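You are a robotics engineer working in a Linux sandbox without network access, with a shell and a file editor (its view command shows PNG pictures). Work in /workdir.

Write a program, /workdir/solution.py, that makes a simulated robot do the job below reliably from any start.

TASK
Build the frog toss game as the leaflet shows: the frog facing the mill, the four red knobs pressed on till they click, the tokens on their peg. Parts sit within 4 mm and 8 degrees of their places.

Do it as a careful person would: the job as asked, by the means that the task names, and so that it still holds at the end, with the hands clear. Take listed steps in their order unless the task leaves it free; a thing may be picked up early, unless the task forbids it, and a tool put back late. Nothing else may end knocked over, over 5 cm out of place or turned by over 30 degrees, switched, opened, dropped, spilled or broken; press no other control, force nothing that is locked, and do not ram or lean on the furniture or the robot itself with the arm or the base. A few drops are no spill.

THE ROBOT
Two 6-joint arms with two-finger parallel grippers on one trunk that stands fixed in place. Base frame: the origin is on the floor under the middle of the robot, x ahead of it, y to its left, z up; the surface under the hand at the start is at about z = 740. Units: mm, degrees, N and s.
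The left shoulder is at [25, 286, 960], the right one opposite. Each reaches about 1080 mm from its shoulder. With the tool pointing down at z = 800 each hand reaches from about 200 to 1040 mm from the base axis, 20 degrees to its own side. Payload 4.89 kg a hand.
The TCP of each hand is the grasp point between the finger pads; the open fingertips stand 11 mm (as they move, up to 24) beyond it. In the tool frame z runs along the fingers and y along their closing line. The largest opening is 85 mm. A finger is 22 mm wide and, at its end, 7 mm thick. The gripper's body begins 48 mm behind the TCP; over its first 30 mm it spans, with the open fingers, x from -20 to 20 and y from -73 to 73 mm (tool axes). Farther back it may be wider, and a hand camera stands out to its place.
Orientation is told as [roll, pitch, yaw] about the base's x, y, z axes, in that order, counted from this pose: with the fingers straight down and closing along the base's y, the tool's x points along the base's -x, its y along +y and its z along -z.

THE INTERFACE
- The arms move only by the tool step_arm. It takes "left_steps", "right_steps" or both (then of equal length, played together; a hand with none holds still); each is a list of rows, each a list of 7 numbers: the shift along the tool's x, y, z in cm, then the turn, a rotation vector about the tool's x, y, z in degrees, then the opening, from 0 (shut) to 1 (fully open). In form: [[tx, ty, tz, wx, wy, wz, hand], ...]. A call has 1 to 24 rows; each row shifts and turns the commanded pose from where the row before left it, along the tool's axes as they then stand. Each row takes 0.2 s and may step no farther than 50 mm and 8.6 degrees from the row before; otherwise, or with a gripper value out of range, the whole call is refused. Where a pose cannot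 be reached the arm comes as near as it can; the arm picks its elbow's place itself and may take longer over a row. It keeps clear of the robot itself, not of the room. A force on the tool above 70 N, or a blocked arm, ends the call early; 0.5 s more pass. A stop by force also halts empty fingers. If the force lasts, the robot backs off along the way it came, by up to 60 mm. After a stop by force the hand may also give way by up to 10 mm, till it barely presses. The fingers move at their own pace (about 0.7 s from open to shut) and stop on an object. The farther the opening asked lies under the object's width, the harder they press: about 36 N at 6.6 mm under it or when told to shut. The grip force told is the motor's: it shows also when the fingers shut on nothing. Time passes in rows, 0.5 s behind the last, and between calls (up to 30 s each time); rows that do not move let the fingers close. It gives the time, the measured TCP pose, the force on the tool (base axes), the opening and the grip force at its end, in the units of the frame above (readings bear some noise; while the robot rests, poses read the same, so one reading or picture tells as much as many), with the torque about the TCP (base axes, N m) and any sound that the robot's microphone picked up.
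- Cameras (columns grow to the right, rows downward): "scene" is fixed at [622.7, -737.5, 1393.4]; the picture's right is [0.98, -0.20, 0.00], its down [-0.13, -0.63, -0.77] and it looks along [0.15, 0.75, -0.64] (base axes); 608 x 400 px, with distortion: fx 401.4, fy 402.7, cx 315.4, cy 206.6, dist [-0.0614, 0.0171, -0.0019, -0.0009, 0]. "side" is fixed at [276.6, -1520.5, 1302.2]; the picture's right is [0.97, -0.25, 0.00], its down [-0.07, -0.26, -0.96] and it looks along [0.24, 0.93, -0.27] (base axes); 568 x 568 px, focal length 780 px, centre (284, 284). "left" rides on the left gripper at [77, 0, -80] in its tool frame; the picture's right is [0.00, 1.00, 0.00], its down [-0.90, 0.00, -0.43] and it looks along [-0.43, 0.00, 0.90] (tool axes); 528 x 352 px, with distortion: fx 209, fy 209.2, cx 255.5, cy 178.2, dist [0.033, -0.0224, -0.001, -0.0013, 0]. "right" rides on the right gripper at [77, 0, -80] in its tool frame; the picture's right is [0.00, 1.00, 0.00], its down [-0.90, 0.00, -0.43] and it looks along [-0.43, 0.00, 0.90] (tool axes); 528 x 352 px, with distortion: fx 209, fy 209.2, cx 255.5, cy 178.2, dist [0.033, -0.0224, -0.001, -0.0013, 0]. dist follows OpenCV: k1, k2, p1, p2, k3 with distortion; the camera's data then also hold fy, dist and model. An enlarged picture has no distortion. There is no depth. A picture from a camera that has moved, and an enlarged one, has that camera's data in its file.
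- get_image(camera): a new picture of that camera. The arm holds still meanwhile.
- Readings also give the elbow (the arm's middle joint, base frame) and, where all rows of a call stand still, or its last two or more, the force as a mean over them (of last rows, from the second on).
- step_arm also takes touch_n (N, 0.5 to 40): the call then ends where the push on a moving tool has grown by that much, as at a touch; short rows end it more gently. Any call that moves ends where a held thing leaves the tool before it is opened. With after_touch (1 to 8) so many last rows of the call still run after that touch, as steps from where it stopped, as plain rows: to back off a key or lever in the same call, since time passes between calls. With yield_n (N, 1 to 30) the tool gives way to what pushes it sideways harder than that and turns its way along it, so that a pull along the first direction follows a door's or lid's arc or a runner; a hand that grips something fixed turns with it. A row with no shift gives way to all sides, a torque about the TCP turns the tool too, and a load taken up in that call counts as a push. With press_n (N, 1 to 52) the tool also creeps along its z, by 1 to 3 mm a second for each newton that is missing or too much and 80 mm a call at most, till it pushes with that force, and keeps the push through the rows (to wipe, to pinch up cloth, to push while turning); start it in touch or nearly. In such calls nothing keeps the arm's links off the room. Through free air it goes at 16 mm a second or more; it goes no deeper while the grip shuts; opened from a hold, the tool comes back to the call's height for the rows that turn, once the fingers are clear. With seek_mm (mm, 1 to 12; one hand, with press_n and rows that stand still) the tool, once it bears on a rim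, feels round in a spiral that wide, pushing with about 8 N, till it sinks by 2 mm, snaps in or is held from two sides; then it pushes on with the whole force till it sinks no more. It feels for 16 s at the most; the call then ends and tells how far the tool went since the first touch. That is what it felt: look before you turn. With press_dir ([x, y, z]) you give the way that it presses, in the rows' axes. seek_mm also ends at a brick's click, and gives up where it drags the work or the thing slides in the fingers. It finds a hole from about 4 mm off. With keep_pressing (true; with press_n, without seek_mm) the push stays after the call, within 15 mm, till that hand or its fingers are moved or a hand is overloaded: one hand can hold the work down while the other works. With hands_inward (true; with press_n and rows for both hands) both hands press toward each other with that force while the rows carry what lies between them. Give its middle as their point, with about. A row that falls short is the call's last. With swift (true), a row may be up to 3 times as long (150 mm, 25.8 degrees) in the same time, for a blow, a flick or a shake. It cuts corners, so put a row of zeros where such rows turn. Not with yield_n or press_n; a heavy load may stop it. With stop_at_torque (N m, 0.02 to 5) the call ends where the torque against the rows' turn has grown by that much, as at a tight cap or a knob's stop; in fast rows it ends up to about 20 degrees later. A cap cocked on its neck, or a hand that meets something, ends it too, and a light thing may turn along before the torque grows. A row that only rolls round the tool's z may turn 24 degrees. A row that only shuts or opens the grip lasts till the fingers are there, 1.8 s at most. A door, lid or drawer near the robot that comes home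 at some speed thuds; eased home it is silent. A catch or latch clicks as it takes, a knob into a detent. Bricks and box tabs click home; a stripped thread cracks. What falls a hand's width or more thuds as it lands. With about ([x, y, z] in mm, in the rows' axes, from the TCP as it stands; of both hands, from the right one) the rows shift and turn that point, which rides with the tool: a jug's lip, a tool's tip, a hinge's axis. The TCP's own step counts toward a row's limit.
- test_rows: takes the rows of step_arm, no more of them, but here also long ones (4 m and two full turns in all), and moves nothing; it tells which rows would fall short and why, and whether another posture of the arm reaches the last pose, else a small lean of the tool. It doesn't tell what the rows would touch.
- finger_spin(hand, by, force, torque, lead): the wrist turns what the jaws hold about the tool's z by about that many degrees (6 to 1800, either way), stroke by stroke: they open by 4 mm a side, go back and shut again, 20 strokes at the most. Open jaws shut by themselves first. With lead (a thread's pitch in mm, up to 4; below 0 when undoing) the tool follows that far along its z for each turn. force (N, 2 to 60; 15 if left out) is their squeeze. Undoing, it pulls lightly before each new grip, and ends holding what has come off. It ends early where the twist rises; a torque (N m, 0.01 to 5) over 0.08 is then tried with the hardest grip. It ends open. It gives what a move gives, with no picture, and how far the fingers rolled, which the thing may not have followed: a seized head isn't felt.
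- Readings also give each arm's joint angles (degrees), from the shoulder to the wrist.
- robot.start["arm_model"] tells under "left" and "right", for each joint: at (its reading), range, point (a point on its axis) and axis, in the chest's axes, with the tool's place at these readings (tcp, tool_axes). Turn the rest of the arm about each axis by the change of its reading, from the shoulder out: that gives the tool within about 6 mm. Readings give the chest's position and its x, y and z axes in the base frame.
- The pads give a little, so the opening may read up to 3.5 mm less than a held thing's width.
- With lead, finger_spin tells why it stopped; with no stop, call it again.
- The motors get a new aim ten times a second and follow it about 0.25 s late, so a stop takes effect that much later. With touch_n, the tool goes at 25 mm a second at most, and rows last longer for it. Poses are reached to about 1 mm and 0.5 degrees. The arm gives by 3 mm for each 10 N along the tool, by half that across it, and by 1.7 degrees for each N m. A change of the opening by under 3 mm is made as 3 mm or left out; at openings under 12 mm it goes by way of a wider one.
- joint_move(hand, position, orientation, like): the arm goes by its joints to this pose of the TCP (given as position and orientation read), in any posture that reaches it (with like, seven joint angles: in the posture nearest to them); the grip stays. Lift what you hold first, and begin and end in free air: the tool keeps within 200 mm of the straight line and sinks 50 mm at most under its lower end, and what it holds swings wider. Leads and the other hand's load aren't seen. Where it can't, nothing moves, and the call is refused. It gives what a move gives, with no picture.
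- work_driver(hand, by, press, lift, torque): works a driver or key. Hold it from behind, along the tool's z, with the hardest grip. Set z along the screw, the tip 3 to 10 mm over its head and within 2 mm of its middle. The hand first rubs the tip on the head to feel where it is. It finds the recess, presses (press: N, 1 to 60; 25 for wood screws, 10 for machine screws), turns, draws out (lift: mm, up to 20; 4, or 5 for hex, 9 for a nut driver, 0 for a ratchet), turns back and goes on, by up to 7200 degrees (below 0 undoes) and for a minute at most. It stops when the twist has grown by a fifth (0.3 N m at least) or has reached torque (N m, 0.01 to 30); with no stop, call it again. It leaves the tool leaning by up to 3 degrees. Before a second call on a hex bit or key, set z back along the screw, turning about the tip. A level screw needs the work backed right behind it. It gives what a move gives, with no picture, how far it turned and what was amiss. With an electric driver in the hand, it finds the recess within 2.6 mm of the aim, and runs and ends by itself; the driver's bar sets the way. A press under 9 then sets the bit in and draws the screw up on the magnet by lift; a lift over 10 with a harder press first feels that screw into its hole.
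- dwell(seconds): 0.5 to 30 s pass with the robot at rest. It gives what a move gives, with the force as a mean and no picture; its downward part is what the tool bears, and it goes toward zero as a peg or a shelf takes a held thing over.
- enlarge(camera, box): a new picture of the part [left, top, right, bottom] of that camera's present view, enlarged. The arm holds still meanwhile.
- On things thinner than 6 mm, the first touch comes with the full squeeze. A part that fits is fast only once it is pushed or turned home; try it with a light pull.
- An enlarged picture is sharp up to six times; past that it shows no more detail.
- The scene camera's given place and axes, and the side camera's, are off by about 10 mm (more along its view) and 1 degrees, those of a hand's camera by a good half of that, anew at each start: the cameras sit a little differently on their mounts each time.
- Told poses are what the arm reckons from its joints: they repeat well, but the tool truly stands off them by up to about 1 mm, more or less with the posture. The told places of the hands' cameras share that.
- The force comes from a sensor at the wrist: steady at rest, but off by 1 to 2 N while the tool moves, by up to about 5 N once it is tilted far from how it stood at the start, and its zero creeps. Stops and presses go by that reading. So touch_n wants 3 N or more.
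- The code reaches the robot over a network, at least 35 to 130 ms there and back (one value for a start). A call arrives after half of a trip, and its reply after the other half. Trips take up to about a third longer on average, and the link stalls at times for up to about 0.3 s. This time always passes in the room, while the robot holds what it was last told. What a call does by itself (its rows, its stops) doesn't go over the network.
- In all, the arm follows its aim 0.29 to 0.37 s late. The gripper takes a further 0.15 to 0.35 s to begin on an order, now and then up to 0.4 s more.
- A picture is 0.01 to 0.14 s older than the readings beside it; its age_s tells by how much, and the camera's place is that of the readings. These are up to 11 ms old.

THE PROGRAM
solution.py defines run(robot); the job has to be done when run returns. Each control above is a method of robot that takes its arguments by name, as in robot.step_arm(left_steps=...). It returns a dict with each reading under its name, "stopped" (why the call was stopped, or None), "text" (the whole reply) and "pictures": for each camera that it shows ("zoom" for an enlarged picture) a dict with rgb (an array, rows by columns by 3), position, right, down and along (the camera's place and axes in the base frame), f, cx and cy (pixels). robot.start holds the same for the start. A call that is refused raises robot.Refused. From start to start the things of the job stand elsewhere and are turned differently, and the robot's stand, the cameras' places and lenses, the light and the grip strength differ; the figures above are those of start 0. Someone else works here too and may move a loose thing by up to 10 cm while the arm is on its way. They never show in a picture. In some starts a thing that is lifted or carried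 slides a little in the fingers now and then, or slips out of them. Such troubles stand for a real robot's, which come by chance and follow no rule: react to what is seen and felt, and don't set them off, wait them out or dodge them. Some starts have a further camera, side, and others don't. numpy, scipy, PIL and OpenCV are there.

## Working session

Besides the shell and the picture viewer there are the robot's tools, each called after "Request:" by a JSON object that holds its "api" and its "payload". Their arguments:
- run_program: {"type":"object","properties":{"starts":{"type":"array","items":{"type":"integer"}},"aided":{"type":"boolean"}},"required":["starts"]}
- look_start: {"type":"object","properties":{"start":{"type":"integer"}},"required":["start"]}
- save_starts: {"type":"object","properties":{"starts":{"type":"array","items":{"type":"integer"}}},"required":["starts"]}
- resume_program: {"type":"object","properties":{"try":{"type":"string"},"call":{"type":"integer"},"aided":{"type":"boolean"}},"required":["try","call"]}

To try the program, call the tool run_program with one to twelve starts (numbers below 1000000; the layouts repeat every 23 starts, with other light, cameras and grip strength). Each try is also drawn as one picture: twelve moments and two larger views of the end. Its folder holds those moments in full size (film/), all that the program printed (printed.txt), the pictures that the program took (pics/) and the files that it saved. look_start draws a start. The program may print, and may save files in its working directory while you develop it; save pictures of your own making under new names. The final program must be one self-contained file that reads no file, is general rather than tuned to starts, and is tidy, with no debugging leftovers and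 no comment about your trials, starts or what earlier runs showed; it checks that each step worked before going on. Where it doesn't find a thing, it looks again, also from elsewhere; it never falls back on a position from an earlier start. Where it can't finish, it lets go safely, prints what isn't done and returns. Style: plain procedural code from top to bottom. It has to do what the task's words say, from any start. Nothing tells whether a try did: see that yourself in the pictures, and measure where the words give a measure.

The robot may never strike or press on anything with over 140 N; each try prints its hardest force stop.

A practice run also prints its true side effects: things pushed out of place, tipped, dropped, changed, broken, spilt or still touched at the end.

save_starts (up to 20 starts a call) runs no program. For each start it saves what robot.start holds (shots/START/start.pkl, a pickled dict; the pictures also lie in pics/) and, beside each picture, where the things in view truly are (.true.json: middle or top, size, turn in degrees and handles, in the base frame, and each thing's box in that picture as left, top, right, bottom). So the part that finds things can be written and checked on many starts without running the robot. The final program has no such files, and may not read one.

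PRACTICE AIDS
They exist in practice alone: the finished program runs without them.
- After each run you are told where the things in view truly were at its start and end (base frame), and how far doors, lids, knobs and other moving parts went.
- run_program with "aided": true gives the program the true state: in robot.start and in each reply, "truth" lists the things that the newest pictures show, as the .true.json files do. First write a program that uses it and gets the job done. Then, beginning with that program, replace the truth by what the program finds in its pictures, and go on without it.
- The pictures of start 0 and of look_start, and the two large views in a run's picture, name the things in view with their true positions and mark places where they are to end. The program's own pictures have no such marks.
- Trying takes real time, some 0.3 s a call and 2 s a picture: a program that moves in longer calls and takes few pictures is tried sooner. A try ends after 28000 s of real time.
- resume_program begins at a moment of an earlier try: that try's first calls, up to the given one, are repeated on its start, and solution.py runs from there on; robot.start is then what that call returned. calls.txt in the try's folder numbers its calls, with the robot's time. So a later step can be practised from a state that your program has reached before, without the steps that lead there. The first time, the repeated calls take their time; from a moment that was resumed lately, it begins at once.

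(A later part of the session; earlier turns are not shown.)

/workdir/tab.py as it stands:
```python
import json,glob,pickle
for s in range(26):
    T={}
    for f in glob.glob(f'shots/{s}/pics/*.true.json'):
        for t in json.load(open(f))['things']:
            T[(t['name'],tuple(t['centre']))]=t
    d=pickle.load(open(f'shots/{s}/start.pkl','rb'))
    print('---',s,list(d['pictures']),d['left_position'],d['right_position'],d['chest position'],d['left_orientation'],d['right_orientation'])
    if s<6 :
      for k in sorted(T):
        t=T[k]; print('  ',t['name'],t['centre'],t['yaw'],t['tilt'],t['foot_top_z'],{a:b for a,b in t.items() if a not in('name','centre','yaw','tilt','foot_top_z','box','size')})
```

```bash
cd /workdir; ls; ls dev src runs; cat src/a_base.py
```

```text
dev
m.png
m2.png
pics
runs
shots
solution.py
src
start0
tab.py
dev:
L6.pkl
L6.pkl.m
L7.pkl
L7.pkl.m
L8.pkl
L8.pkl.m
__pycache__
ba.py
kin.py
lib0.py
m1.py
m2.py
m3.py
metro.py
sheet.py
t1.py
tab.py

runs:
003_start3
004_start3
005_start3
006_start3
007_start21
008_start4
009_start4

src:
a_base.py
"""Builds the frog toss game: finds each part with the hand cameras, turns it upright and sets it in."""
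import itertools

import cv2
import numpy as np
from scipy import ndimage
from scipy.optimize import least_squares
from scipy.spatial import ConvexHull, cKDTree
from scipy.spatial.transform import Rotation

X, Y, Z = np.eye(3)
HANDS = ("left", "right")


class Trouble(Exception):
    """A step did not work out."""


# ---------------------------------------------------------------- poses (4 x 4, mm and degrees)

def unit(v):
    v = np.asarray(v, float)
    return v / np.maximum(np.linalg.norm(v, axis=-1, keepdims=True), 1e-12)


def turn(vector):
    return Rotation.from_rotvec(np.array(vector, float), degrees=True).as_matrix()


def turn_of(R):
    return Rotation.from_matrix(R).as_rotvec(degrees=True)


def pose(place=(0, 0, 0), axes=np.eye(3)):
    place, axes = np.asarray(place, float), np.asarray(axes, float)
    T = np.zeros(np.broadcast_shapes(place.shape[:-1], axes.shape[:-2]) + (4, 4))
    T[..., :3, :3], T[..., :3, 3], T[..., 3, 3] = axes, place, 1
    return T


def spun(degrees):
    return pose(axes=turn(Z * degrees))


def inv(T):
    return np.linalg.inv(T)


def carry(T, points):
    return np.asarray(points, float) @ np.swapaxes(T[..., :3, :3], -1, -2) + T[..., None, :3, 3]


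def point(T, place):
    return T[..., :3, :3] @ np.asarray(place, float) + T[..., :3, 3]


def shifted(T, by):
    return pose(T[..., :3, 3] + by, T[..., :3, :3])


def turned_about(T, vector, centre):
    R = turn(vector)
    return pose(centre + R @ (T[:3, 3] - centre), R @ T[:3, :3])


def angle(a, b):
    return np.degrees(np.arccos(np.clip((unit(a) * unit(b)).sum(-1), -1, 1)))


def heading(v):
    return np.degrees(np.arctan2(v[1], v[0]))


def turn_onto(a, b):
    """The least turn, as a rotation vector, that brings direction a onto b."""
    return unit(np.cross(a, b) + 1e-9 * np.cross(a, (0.3, 0.5, 0.8))) * angle(a, b)


# ---------------------------------------------------------------- shapes, made of convex solids

def box(x, y, z):
    """Each argument is a range, or a width that lies evenly about zero."""
    spans = [s if np.ndim(s) else (-s / 2, s / 2) for s in (x, y, z)]
    return np.array(list(itertools.product(*spans)), float)


def circle(radius, z, at=(0, 0), sides=24):
    a = np.arange(sides) * 2 * np.pi / sides
    return np.c_[at[0] + radius * np.cos(a), at[1] + radius * np.sin(a), np.full(sides, float(z))]


def rectangle(width, depth, z, at=(0, 0)):
    return np.array([(at[0] + i * width / 2, at[1] + j * depth / 2, z) for i, j in ((1, 1), (-1, 1), (-1, -1), (1, -1))])


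def lathe(profile, at=(0, 0), sides=24):
    return np.vstack([circle(radius, z, at, sides) for radius, z in profile])


def plate(outline, y):
    """An outline in the x-z plane, drawn out over a thickness in y."""
    return np.array([(x, side * y / 2, z) for x, z in outline for side in (-1, 1)], float)


def egg(centre, radii, pitch=0.0):
    ball = lathe([(np.sin(a), np.cos(a)) for a in np.radians(np.arange(11.25, 180, 22.5))], sides=16)
    return (ball * radii * 1.013) @ turn(X * pitch).T + centre


def shape(solids, holes=(), step=1.0):
    """Planes, edge samples and surface samples of convex solids. A hole is (rim, outward normal of its face)."""
    planes, starts, edges = [], [], []
    for corners in solids:
        hull = ConvexHull(corners)
        starts.append(sum(map(len, planes)))
        planes.append(hull.equations[np.unique(hull.equations.round(5) + 0.0, axis=0, return_index=True)[1]])
        normals = hull.equations[:, :3]
        for i, k in itertools.product(range(len(normals)), range(3)):
            j = hull.neighbors[i, k]
            if i < j and normals[i] @ normals[j] < 0.99999:
                edges.append((*corners[np.delete(hull.simplices[i], k)], normals[i], normals[j]))
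    for rim, normal in holes:
        edges += [(a, b, normal, unit(rim.mean(0) - (a + b) / 2)) for a, b in zip(rim, np.roll(rim, 1, 0))]
    a, b, n1, n2 = np.array(edges).transpose(1, 0, 2)
    length = np.linalg.norm(b - a, axis=1)
    count = np.maximum(1, np.round(length / step)).astype(int)
    i = np.repeat(np.arange(len(a)), count)
    share = np.concatenate([(np.arange(n) + 0.5) / n for n in count])
    model = {"solids": solids, "planes": np.vstack(planes), "starts": np.array(starts), "corners": np.vstack(solids)}
    at, n1, n2 = a[i] + share[:, None] * (b - a)[i], n1[i], n2[i]
    cosine = (n1 * n2).sum(1)[:, None]
    bare = np.ones(len(at), bool)
    for n, m in ((n1, n2), (n2, n1)):
        bare &= distance_to(model, at + 0.15 * n - 0.15 * unit(m - cosine * n)) > 0.05
    rim = i >= len(a) - sum(len(r) for r, _ in holes)
    keep = bare | rim
    model.update(at=at[keep], along=unit(b - a)[i][keep], n1=n1[keep], n2=n2[keep], rim=rim[keep],
                 length=(length / count)[i][keep], sharp=cosine[keep, 0] < 0.82)
    low, high = model["corners"].min(0), model["corners"].max(0)
    model.update(middle=(low + high) / 2, radius=np.linalg.norm(model["corners"] - (low + high) / 2, axis=1).max())
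    return model


def distance_to(model, points):
    """How far points lie outside a shape (negative inside); near corners it tells a little less."""
    heights = points @ model["planes"][:, :3].T + model["planes"][:, 3]
    return np.maximum.reduceat(heights, model["starts"], axis=-1).min(-1)


def hidden_by(model, points, eye, grow):
    """Which points the shape, grown by so much, hides from the eye (all in the shape's frame)."""
    normals, offsets = model["planes"][:, :3], model["planes"][:, 3] - grow
    here, there = points @ normals.T + offsets, normals @ eye + offsets
    with np.errstate(divide="ignore", invalid="ignore"):
        t = here / (here - there)
    enter = np.maximum.reduceat(np.where(here > 0, np.where(there > 0, 2, t), 0), model["starts"], axis=1)
    leave = np.minimum.reduceat(np.where((here <= 0) & (there > 0), t, 1), model["starts"], axis=1)
    return (enter < leave).any(1)
```

```bash
cd /workdir; cat dev/kin.py; cat dev/lib0.py; cat dev/ba.py
```

```text
import numpy as np
from scipy.spatial.transform import Rotation as Rot
R0=np.diag([-1.,1,-1])
SIDE={'left':1.,'right':-1.}
def ik(hand,p,R):
    """vectorised; p (...,3), R (...,3,3) -> q (...,6) in degrees, reach (...)"""
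    s=SIDE[hand];M=np.array([1,s,1.])
    z=R[...,:,2]*M;x=R[...,:,0]*M
    w=p*M-242.1*z-[60,420,960]
    r=np.hypot(w[...,0],w[...,1])
    a=np.arctan2(w[...,1],w[...,0])+np.arcsin(np.clip(134/r,-1,1))
    u=np.stack([np.cos(a),np.sin(a),0*a],-1);n=np.stack([-np.sin(a),np.cos(a),0*a],-1)
    zu,zn,zz=(z*u).sum(-1),(z*n).sum(-1),z[...,2]
    lean=np.arctan2(zu,-zz)
    e=u*np.cos(lean)[...,None]+np.array([0,0,1.])*np.sin(lean)[...,None]
    wu=(w*u).sum(-1)-100*np.cos(lean);wz=w[...,2]-100*np.sin(lean)
    d=np.hypot(wu,wz)
    q3=np.arccos(np.clip((d*d-425**2-392.1**2)/(2*425*392.1),-1,1))
    q2=np.arctan2(wu,wz)-np.arctan2(392.1*np.sin(q3),425+392.1*np.cos(q3))
    q4=q2+q3+lean
    q5=np.pi/2+np.arcsin(np.clip(zn,-1,1))
    f=np.cross(e,z)
    q6=np.arctan2(-(x*f).sum(-1),-(x*e).sum(-1))
    return np.degrees(np.stack([-a,q2,q3,q4,q5,q6],-1)),d
if __name__=='__main__':
    import pickle
    L=pickle.load(open('/workdir/runs/006_start3/log.pkl','rb'))
    for z in L[0:12:2]+[L[18],L[24],L[39],L[61],L[65]]:
        print(ik('left',z['p'],z['R'])[0].round(1),np.delete(z['q'],2))
    print(ik('right',np.array([540.8,-331,991.2]),R0),[-5.4,1.2,111.6,112.8,90,-5.4])
import numpy as np, pickle, os, sys, cv2
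from scipy.spatial.transform import Rotation as Rot, Slerp
from kin import *
def ori(o): return Rot.from_euler('xyz',o,degrees=True).as_matrix()@R0
def eul(R): return Rot.from_matrix(R@R0).as_euler('xyz',degrees=True)
def goto(robot,last,hand,p,R,grip=1.0,step=40,**kw):
    p=np.array(p,float)
    p0=np.array(last[hand+'_position']);Ra=ori(last[hand+'_orientation'])
    q0=last[hand+'_joint angles'][6];q1,d=ik(hand,p,R)
    if d>816 or abs(q1[5])>174: print('unreachable',q1,d); return last
    sp=(q1[5]-q0)*SIDE[hand]
    # split: spin about the tool's z, and the rest
    S=lambda a: Rot.from_rotvec([0,0,-a],degrees=True).as_matrix()
    rv=Rot.from_matrix(R@S(sp).T@Ra.T).as_rotvec()
    n=int(max(1,np.ceil(np.linalg.norm(p-p0)/step),np.ceil((abs(sp)+np.degrees(np.linalg.norm(rv)))/8)))
    rows=[];Rc=Ra
    for i in range(1,n+1):
        Rn=Rot.from_rotvec(rv*i/n).as_matrix()@Ra@S(sp*i/n)
        rows.append([*(Rc.T@(p-p0)/n/10),*Rot.from_matrix(Rc.T@Rn).as_rotvec(degrees=True),grip]);Rc=Rn
    for i in range(0,n,24):
        last=robot.step_arm(**{hand+'_steps':rows[i:i+24]},**kw)
        if last['stopped']: print('STOP',last['stopped']);break
    return last
def proj(c,P):
    P=np.atleast_2d(P)-c['position']
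    x=P@c['right']/(P@c['along']);y=P@c['down']/(P@c['along'])
    if 'dist' in c:
        k1,k2,p1,p2,k3=c['dist'];r=x*x+y*y;g=1+k1*r+k2*r*r
        x,y=x*g+2*p1*x*y+p2*(r+2*x*x),y*g+p1*(r+2*y*y)+2*p2*x*y
    return np.stack([c['f']*x+c['cx'],c.get('fy',c['f'])*y+c['cy']],-1)
LOG=[]
def settle(robot,last,hand,grip=1.0):
    return robot.step_arm(**{hand+'_steps':[[0,0,0,0,0,0,grip]]*4})
def snap(robot,last,hand,P=None,zoom=6,tag=''):
    R=ori(last[hand+'_orientation']);p=np.array(last[hand+'_position'])
    c0=robot.start['pictures'][hand]
    c=dict(position=p+R@[77,0,-80],right=R@[0,1,0],down=R@[-.9026,0,-.4304],along=R@[-.4304,0,.9026],f=c0['f'],cx=c0['cx'],cy=c0['cy'])
    u=proj(c,np.array(P,float))[0] if P is not None else np.array([264,176])
    w,h=528/zoom,352/zoom
    x=int(np.clip(u[0]-w/2,0,528-w));y=int(np.clip(u[1]-h/2,0,352-h))
    r=robot.enlarge(camera=hand,box=[x,y,int(x+w),int(y+h)])
    z=r['pictures']['zoom'];z.update(p=p,R=R,hand=hand,tag=tag,gap=last[hand+'_finger_gap'],q=last[hand+'_joint angles'],last={k:v for k,v in last.items() if k!='pictures'},box=[x,y,int(x+w),int(y+h)]);LOG.append(z)
    return z
def view(robot,last,hand,P,dist,yaw,tilt,grip=1.0,ahead=10):
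    a=np.radians
    d=np.array([np.sin(a(tilt))*np.cos(a(yaw)),np.sin(a(tilt))*np.sin(a(yaw)),-np.cos(a(tilt))])
    R=ori([0,-(tilt-ahead),yaw])
    p=np.array(P)-d*dist-R@[77,0,-80]
    print('view',len(LOG),p.round(),yaw,tilt)
    last=goto(robot,last,hand,p,R,grip)
    return settle(robot,last,hand,grip)
def save(name='log.pkl'): pickle.dump(LOG,open(name,'wb'))
import pickle,sys,cv2,numpy as np,itertools
from scipy.spatial.transform import Rotation as Rot
from scipy.optimize import least_squares
from scipy.sparse import lil_matrix
np.set_printoptions(suppress=True,precision=3,linewidth=150)
def axes(z):
    M=np.array([z['right'],z['down'],z['along']]).T
    u,_,v=np.linalg.svd(M);return u@v
def rays(z,uv): return np.c_[(uv[:,0]+.5-z['cx'])/z['f'],(uv[:,1]+.5-z['cy'])/z['f'],np.ones(len(uv))]
def ground(p,R,d,h):
    d=d@R.T;return p+d*((h-p[2])/d[:,2])[:,None]
def feats(z):
    R=axes(z);p=z['position'];H,W=z['rgb'].shape[:2]
    c=ground(p,R,rays(z,np.array([[W/2,H/2]])),745)[0]
    s=min(2.5,z['f']/np.linalg.norm(c-p));N=700
    K=np.array([[z['f'],0,z['cx']],[0,z['f'],z['cy']],[0,0,1]])
    A=np.array([[0,1/s,c[0]-N/2/s-p[0]],[1/s,0,c[1]-N/2/s-p[1]],[0,0,745-p[2]]])
    Hm=K@R.T@A
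    g=cv2.cvtColor(z['rgb'],cv2.COLOR_RGB2GRAY)
    im=cv2.warpPerspective(g,Hm,(N,N),flags=cv2.WARP_INVERSE_MAP|cv2.INTER_CUBIC,borderMode=cv2.BORDER_REPLICATE)
    m=cv2.warpPerspective(np.ones_like(g),Hm,(N,N),flags=cv2.WARP_INVERSE_MAP|cv2.INTER_NEAREST)
    m=cv2.warpPerspective((z['rgb'][...,0].astype(int)-z['rgb'][...,2]>12).astype(np.uint8),Hm,(N,N),flags=cv2.WARP_INVERSE_MAP|cv2.INTER_NEAREST)
    m=cv2.erode(m,np.ones((9,9)))
    k,d=cv2.SIFT_create(1500,contrastThreshold=.008,enable_precise_upscale=True).detectAndCompute(im,m)
    if d is None: return np.zeros((0,3)),np.zeros((0,128),np.float32),np.zeros((0,3))
    uv=cv2.perspectiveTransform(np.array([[x.pt for x in k]]),Hm)[0]
    r=rays(z,uv);return r,d,ground(p,R,r,745)
def run(L,idx):
    F={i:feats(L[i]) for i in idx}
    poses=[];pid={}
    for i,z in enumerate(L):
        for k,P in enumerate(poses):
            if np.linalg.norm(P[0][0]-z['position'])<2 and np.abs(P[1][0]-axes(z)).max()<.01: pid[i]=k;P[0].append(z['position']);P[1].append(axes(z));break
        else: pid[i]=len(poses);poses.append(([z['position']],[axes(z)]))
    P0=np.array([np.mean(P[0],0) for P in poses]);Q0=np.array([Rot.from_matrix(P[1]).mean().as_matrix() for P in poses])
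    M=[]
    for i,j in itertools.combinations(idx,2):
        if pid[i]==pid[j] or len(F[i][0])<5 or len(F[j][0])<5: continue
        ms=cv2.BFMatcher().knnMatch(F[i][1],F[j][1],k=2)
        g=[(a.queryIdx,a.trainIdx) for a,b in ms if a.distance<.7*b.distance and np.linalg.norm(F[i][2][a.queryIdx]-F[j][2][a.trainIdx])<30]
        if len(g)<6: continue
        for a,b in g[::max(1,len(g)//40)]: M.append((pid[i],pid[j],*F[i][0][a],*F[j][0][b]))
    M=np.array(M);I=M[:,0].astype(int);J=M[:,1].astype(int);print(len(M),'matches',np.bincount(np.r_[I,J],minlength=len(P0)))
    n=len(P0);pickle.dump((M,P0,Q0),open(sys.argv[2]+'.m','wb'))
    def cams(x):
        d=x[7:].reshape(-1,6) if len(x)>7 else np.zeros((n,6))
        R=Rot.from_rotvec(d[:,3:],degrees=True).as_matrix()@Q0@Rot.from_rotvec(x[3:6],degrees=True).as_matrix()
        return P0+Q0@x[:3]+d[:,:3],R
    def res(x,on=None):
        p,R=cams(x);a=np.einsum('nij,nj->ni',R[I],M[:,2:5]);b=np.einsum('nij,nj->ni',R[J],M[:,5:8])
        c=np.cross(a,b);c/=np.linalg.norm(c,axis=1)[:,None]
        e=((p[I]-p[J])*c).sum(1)
        A=p[I]+a*((x[6]-p[I,2])/a[:,2])[:,None];B=p[J]+b*((x[6]-p[J,2])/b[:,2])[:,None]
        t=np.cross(c,[0,0,1.]);t/=np.linalg.norm(t,axis=1)[:,None]
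        return e,((A-B)*t).sum(1)
    x=np.r_[np.zeros(6),740.]
    for sc in (2,.5,.2):
        x[:6]=least_squares(lambda y:res(np.r_[y,740])[0],x[:6],loss='cauchy',f_scale=sc).x
    x=np.r_[x,np.zeros(6*n)];w=np.tile([1/.4]*3+[1/.04]*3,n)*.3
    for sc in (.4,.2,.15,.1):
        e,t=res(x);w1=1/np.sqrt(1+(e/sc)**2)*(abs(e)<5*sc)
        x=least_squares(lambda x:np.r_[res(x)[0]*w1,x[6]-740,x[7:]*w],x,max_nfev=4).x
        e=res(x)[0];print(x[:7].round(2),np.median(np.abs(e[abs(e)<1])),(abs(e)<1).mean(),x[7:].reshape(-1,6).std(0).round(2))
    p,R=cams(x)
    for i,z in enumerate(L): z['P']=p[pid[i]];z['Q']=R[pid[i]];z['pid']=pid[i]
    return x
if __name__=='__main__':
    L=pickle.load(open(sys.argv[1],'rb'))
    run(L,[i for i,z in enumerate(L) if z['tag']!='finger'])
    pickle.dump(L,open(sys.argv[2],'wb'))
```

```bash
cd /workdir; cat dev/metro.py; cat dev/sheet.py; cat dev/tab.py; cat solution.py
```

```text
import pickle,sys,cv2,numpy as np
sys.path.insert(0,'/workdir/dev')
exec(open('/workdir/src/a_base.py').read())
from sheet import sheet
np.set_printoptions(suppress=True,precision=2,linewidth=150)
def prj(z,P):
    c=(P-z['P'])@z['Q'];return c[:,:2]/c[:,2:]*z['f']+[z['cx']-.5,z['cy']-.5]
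def visible(m,T,z,sil=False):
    eye=point(inv(T),z['P']);d=eye-m['at'];f1=(d*m['n1']).sum(1)>0;f2=(d*m['n2']).sum(1)>0
    k=np.where(m['rim'],f1,(f1!=f2)|(m['sharp']&f1&f2&(not sil)))
    i=np.flatnonzero(k);u=prj(z,carry(T,m['at'][i]));i=i[(u>6).all(1)&(u<[521,347]).all(1)]
    return i[~hidden_by(m,m['at'][i],eye,-.05)]
def overlay(m,T,z,sc=1.5,crop=None):
    im=cv2.resize(z['rgb'],None,fx=sc,fy=sc,interpolation=cv2.INTER_CUBIC)
    i=visible(m,T,z)
    for u in (prj(z,carry(T,m['at'][i]))+.5)*sc-.5: cv2.circle(im,(int(u[0]*16),int(u[1]*16)),10,(0,255,255),-1,cv2.LINE_AA,4)
    if crop:
        u=((prj(z,point(T,m['middle'])[None])[0]+.5)*sc).astype(int);x=max(0,u[0]-crop//2);y=max(0,u[1]-crop//2);im=im[y:y+crop,x:x+crop]
    return im
def search(z,u,n,R):
    if 'F' not in z:
        l=cv2.GaussianBlur(z['rgb'].astype(np.float32),(0,0),.7)
        z['F']=np.dstack([l.mean(2),1.5*(l[...,0]-l[...,1]),1.5*(l[...,2]-l[...,1])])
    s=np.arange(-R-2,R+3);t=n[:,::-1]*[1,-1];pr=0
    for o in(-1.5,0,1.5):
        g=(u[:,None]+s[None,:,None]*n[:,None]+o*t[:,None]).astype(np.float32)
        pr=pr+cv2.remap(z['F'],g[...,0],g[...,1],cv2.INTER_LINEAR,borderMode=cv2.BORDER_REPLICATE)/3
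    G=np.linalg.norm(pr[:,2:]-pr[:,:-2],axis=2);a,b,c=G[:,:-2],G[:,1:-1],G[:,2:]
    lv=(pr[:,4:,0]+pr[:,:-4,0])/2+25;a,b,c=a/lv,b/lv,c/lv
    sc=np.where((b>=a)&(b>c),np.sqrt(b),0)*np.exp(-.5*(s[2:-2]/(R*.6))**2);k=sc.argmax(1);r=np.arange(len(u))
    a,b,c=a[r,k],b[r,k],c[r,k]
    return s[2:-2][k]+.5*(a-c)/np.minimum(a-2*b+c,-1e-6),np.minimum(b/.15,1)*(sc.max(1)>0)
def nudge(T,x,c): return shifted(turned_about(T,x[3:6],c),x[:3])
def metro(make,par,free,sets,Rs=(14,10,7,5,4,3,3),sil=False,step=.7,slop=.15):
    """sets: list of [T, pictures]; surface displacement by signed distance"""
    par=dict(par);p0=dict(par)
    for it,R in enumerate(Rs):
        m=shape(*make(**par),step=step);fr=free if it>=2 else []
        D=[]
        base=np.vstack(list(make(**par)[0])+[h[0] for h in make(**par)[1]])
        # vertex-wise derivative, spread on samples through the edge they lie on
        if fr:
            own=edge_owner(make(**par),m)
            for k in fr:
                q=dict(par);q[k]+=.01;mm=make(**q);dv=(np.vstack(list(mm[0])+[h[0] for h in mm[1]])-base)/.01
                D.append(dv[own[0]]*(1-own[2])[:,None]+dv[own[1]]*own[2][:,None])
        npic=sum(len(s[1]) for s in sets);N=len(fr)+6*len(sets)+2*npic;Js=[];rs=[];ws=[];pi=0
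        for si,(T,pics) in enumerate(sets):
            c=point(T,m['middle'])
            for z in pics:
                i=visible(m,T,z,sil);pi+=1
                if not len(i): continue
                P=carry(T,m['at'][i]);u=prj(z,P);t=prj(z,P+.1*m['along'][i]@T[:3,:3].T)-u;ln=np.linalg.norm(t,axis=1)*10*m['length'][i];t=unit(t);n=t[:,::-1]*[1,-1]
                g=np.stack([((prj(z,P+.01*e)-u)*n).sum(1)/.01 for e in np.eye(3)],1)
                r,w=search(z,u,n,R);J=np.zeros((len(i),N))
                for k,d in enumerate(D): J[:,k]=(d[i]@T[:3,:3].T*g).sum(1)
                o=len(fr)+6*si;J[:,o:o+3]=g;J[:,o+3:o+6]=np.cross(P-c,g)*np.pi/180
                o=len(fr)+6*len(sets)+2*(pi-1);J[:,o:o+2]=g@z['Q'][:,:2]
                Js.append(J);rs.append(r);ws.append(w*np.minimum(ln,4)/4)
        J=np.vstack(Js);r=np.concatenate(rs);w0=np.concatenate(ws);x=np.zeros(N)
        pw=np.r_[[1.]*len(fr),[.01]*6*len(sets),[4/slop**2]*2*npic]
        for s in (R/2,R/3,R/5,R/5):
            w=w0/(1+((r-J@x)/s)**2)**2;H=J.T@(J*w[:,None])+np.diag(pw);x=np.linalg.solve(H,J.T@(w*r))
        for k,name in enumerate(fr): par[name]+=x[k]
        for si,s in enumerate(sets): s[0]=nudge(s[0],x[len(fr)+6*si:][:6],point(s[0],m['middle']))
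    print(' '.join('%s=%.2f'%(k,par[k]) for k in free),'| med %.2f px'%np.median(abs(r-J@x)[w0>.3]))
    for T,_ in sets: print('  pose',T[:3,3],'z axis',T[:3,2].round(3),'yaw %.1f'%heading(T[:3,0]))
    return shape(*make(**par),step=step),par
def edge_owner(mk,m):
    V=np.vstack(list(mk[0])+[h[0] for h in mk[1]]);E=[];o=0
    for s in mk[0]:
        h=ConvexHull(s);n=h.equations[:,:3]
        for i in range(len(n)):
            for k in range(3):
                j=h.neighbors[i,k]
                if i<j and n[i]@n[j]<.99999: E.append(o+np.delete(h.simplices[i],k))
        o+=len(s)
    for h,_ in mk[1]:
        E+=[(o+i,o+(i-1)%len(h)) for i in range(len(h))];o+=len(h)
    E=np.array(E);a=V[E[:,0]];d=V[E[:,1]]-a;out=[]
    for c in range(0,len(m['at']),300):
        p=m['at'][c:c+300,None]-a;t=np.clip((p*d).sum(2)/(d*d).sum(1),0,1);k=np.linalg.norm(p-t[...,None]*d,axis=2).argmin(1)
        out.append(np.c_[E[k],t[np.arange(len(k)),k]])
    out=np.vstack(out);return out[:,0].astype(int),out[:,1].astype(int),out[:,2]
L6=pickle.load(open('/workdir/dev/L6.pkl','rb'));L7=pickle.load(open('/workdir/dev/L7.pkl','rb'))
PM=(-1,1)
import pickle,sys,cv2,numpy as np
def sheet(ims,cols=3,out='/workdir/m.png',scale=1,labels=None):
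    ims=[cv2.resize(np.ascontiguousarray(i[...,::-1]),None,fx=scale,fy=scale,interpolation=cv2.INTER_AREA if scale<1 else cv2.INTER_CUBIC) for i in ims]
    H=max(i.shape[0] for i in ims);W=max(i.shape[1] for i in ims)
    ims=[np.pad(i,((0,H-i.shape[0]),(0,W-i.shape[1]),(0,0))) for i in ims]
    if labels is not None:
        for i,l in zip(ims,labels): cv2.putText(i,str(l),(3,16),0,.55,(0,0,0),3);cv2.putText(i,str(l),(3,16),0,.55,(255,255,255),1)
    while len(ims)%cols: ims.append(ims[0]*0)
    cv2.imwrite(out,np.vstack([np.hstack(ims[i:i+cols]) for i in range(0,len(ims),cols)]))
if __name__=='__main__':
    L=pickle.load(open(sys.argv[1],'rb'));idx=eval(sys.argv[2]);idx=list(idx)
    sheet([L[i]['rgb'] for i in idx],int(sys.argv[3]) if len(sys.argv)>3 else 3,labels=idx,scale=float(sys.argv[4]) if len(sys.argv)>4 else 1)
import json,glob,pickle,collections
A=collections.defaultdict(list)
for s in range(26):
    T={}
    for f in glob.glob(f'shots/{s}/pics/*.true.json'):
        for t in json.load(open(f))['things']:
            T[(t['name'],tuple(t['centre']))]=t
    for k in sorted(T):
        t=T[k]; A[t['name']].append((s,*[int(v) for v in t['centre']],int(t['yaw']),t['tilt']))
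for n in A:
    if 'token' in n: continue
    print(n,len(A[n])); print(' '.join('%d:(%d,%d,%d y%d t%d)'%a for a in A[n]))
import sys,time; sys.path.insert(0,'/workdir/dev')
from lib0 import *
def run(robot):
    last=robot.start
    h='right';rng=np.random.default_rng(0);out=[]
    def go(rows):
        last=robot.step_arm(right_steps=[[*(np.array(r[:3])/10),*r[3:],1] for r in rows]+[[0,0,0,0,0,0,1]]*3)
        out.append((np.array(rows),last[h+'_position'],last[h+'_orientation']))
    go([[0]*6])
    for i in range(60):
        d=rng.normal(size=3);d*=.5/np.linalg.norm(d);go([[*d,0,0,0]])
    for i in range(60):
        d=rng.normal(size=3);d*=rng.uniform(1,6)/np.linalg.norm(d);go([[*d,0,0,0]])
    for i in range(30):
        d=rng.normal(size=3);d*=.25/np.linalg.norm(d);go([[0,0,0,*d]])
    for i in range(30):
        d=rng.normal(size=3);d*=rng.uniform(.5,3)/np.linalg.norm(d);go([[0,0,0,*d]])
    pickle.dump(out,open('q.pkl','wb'))
```

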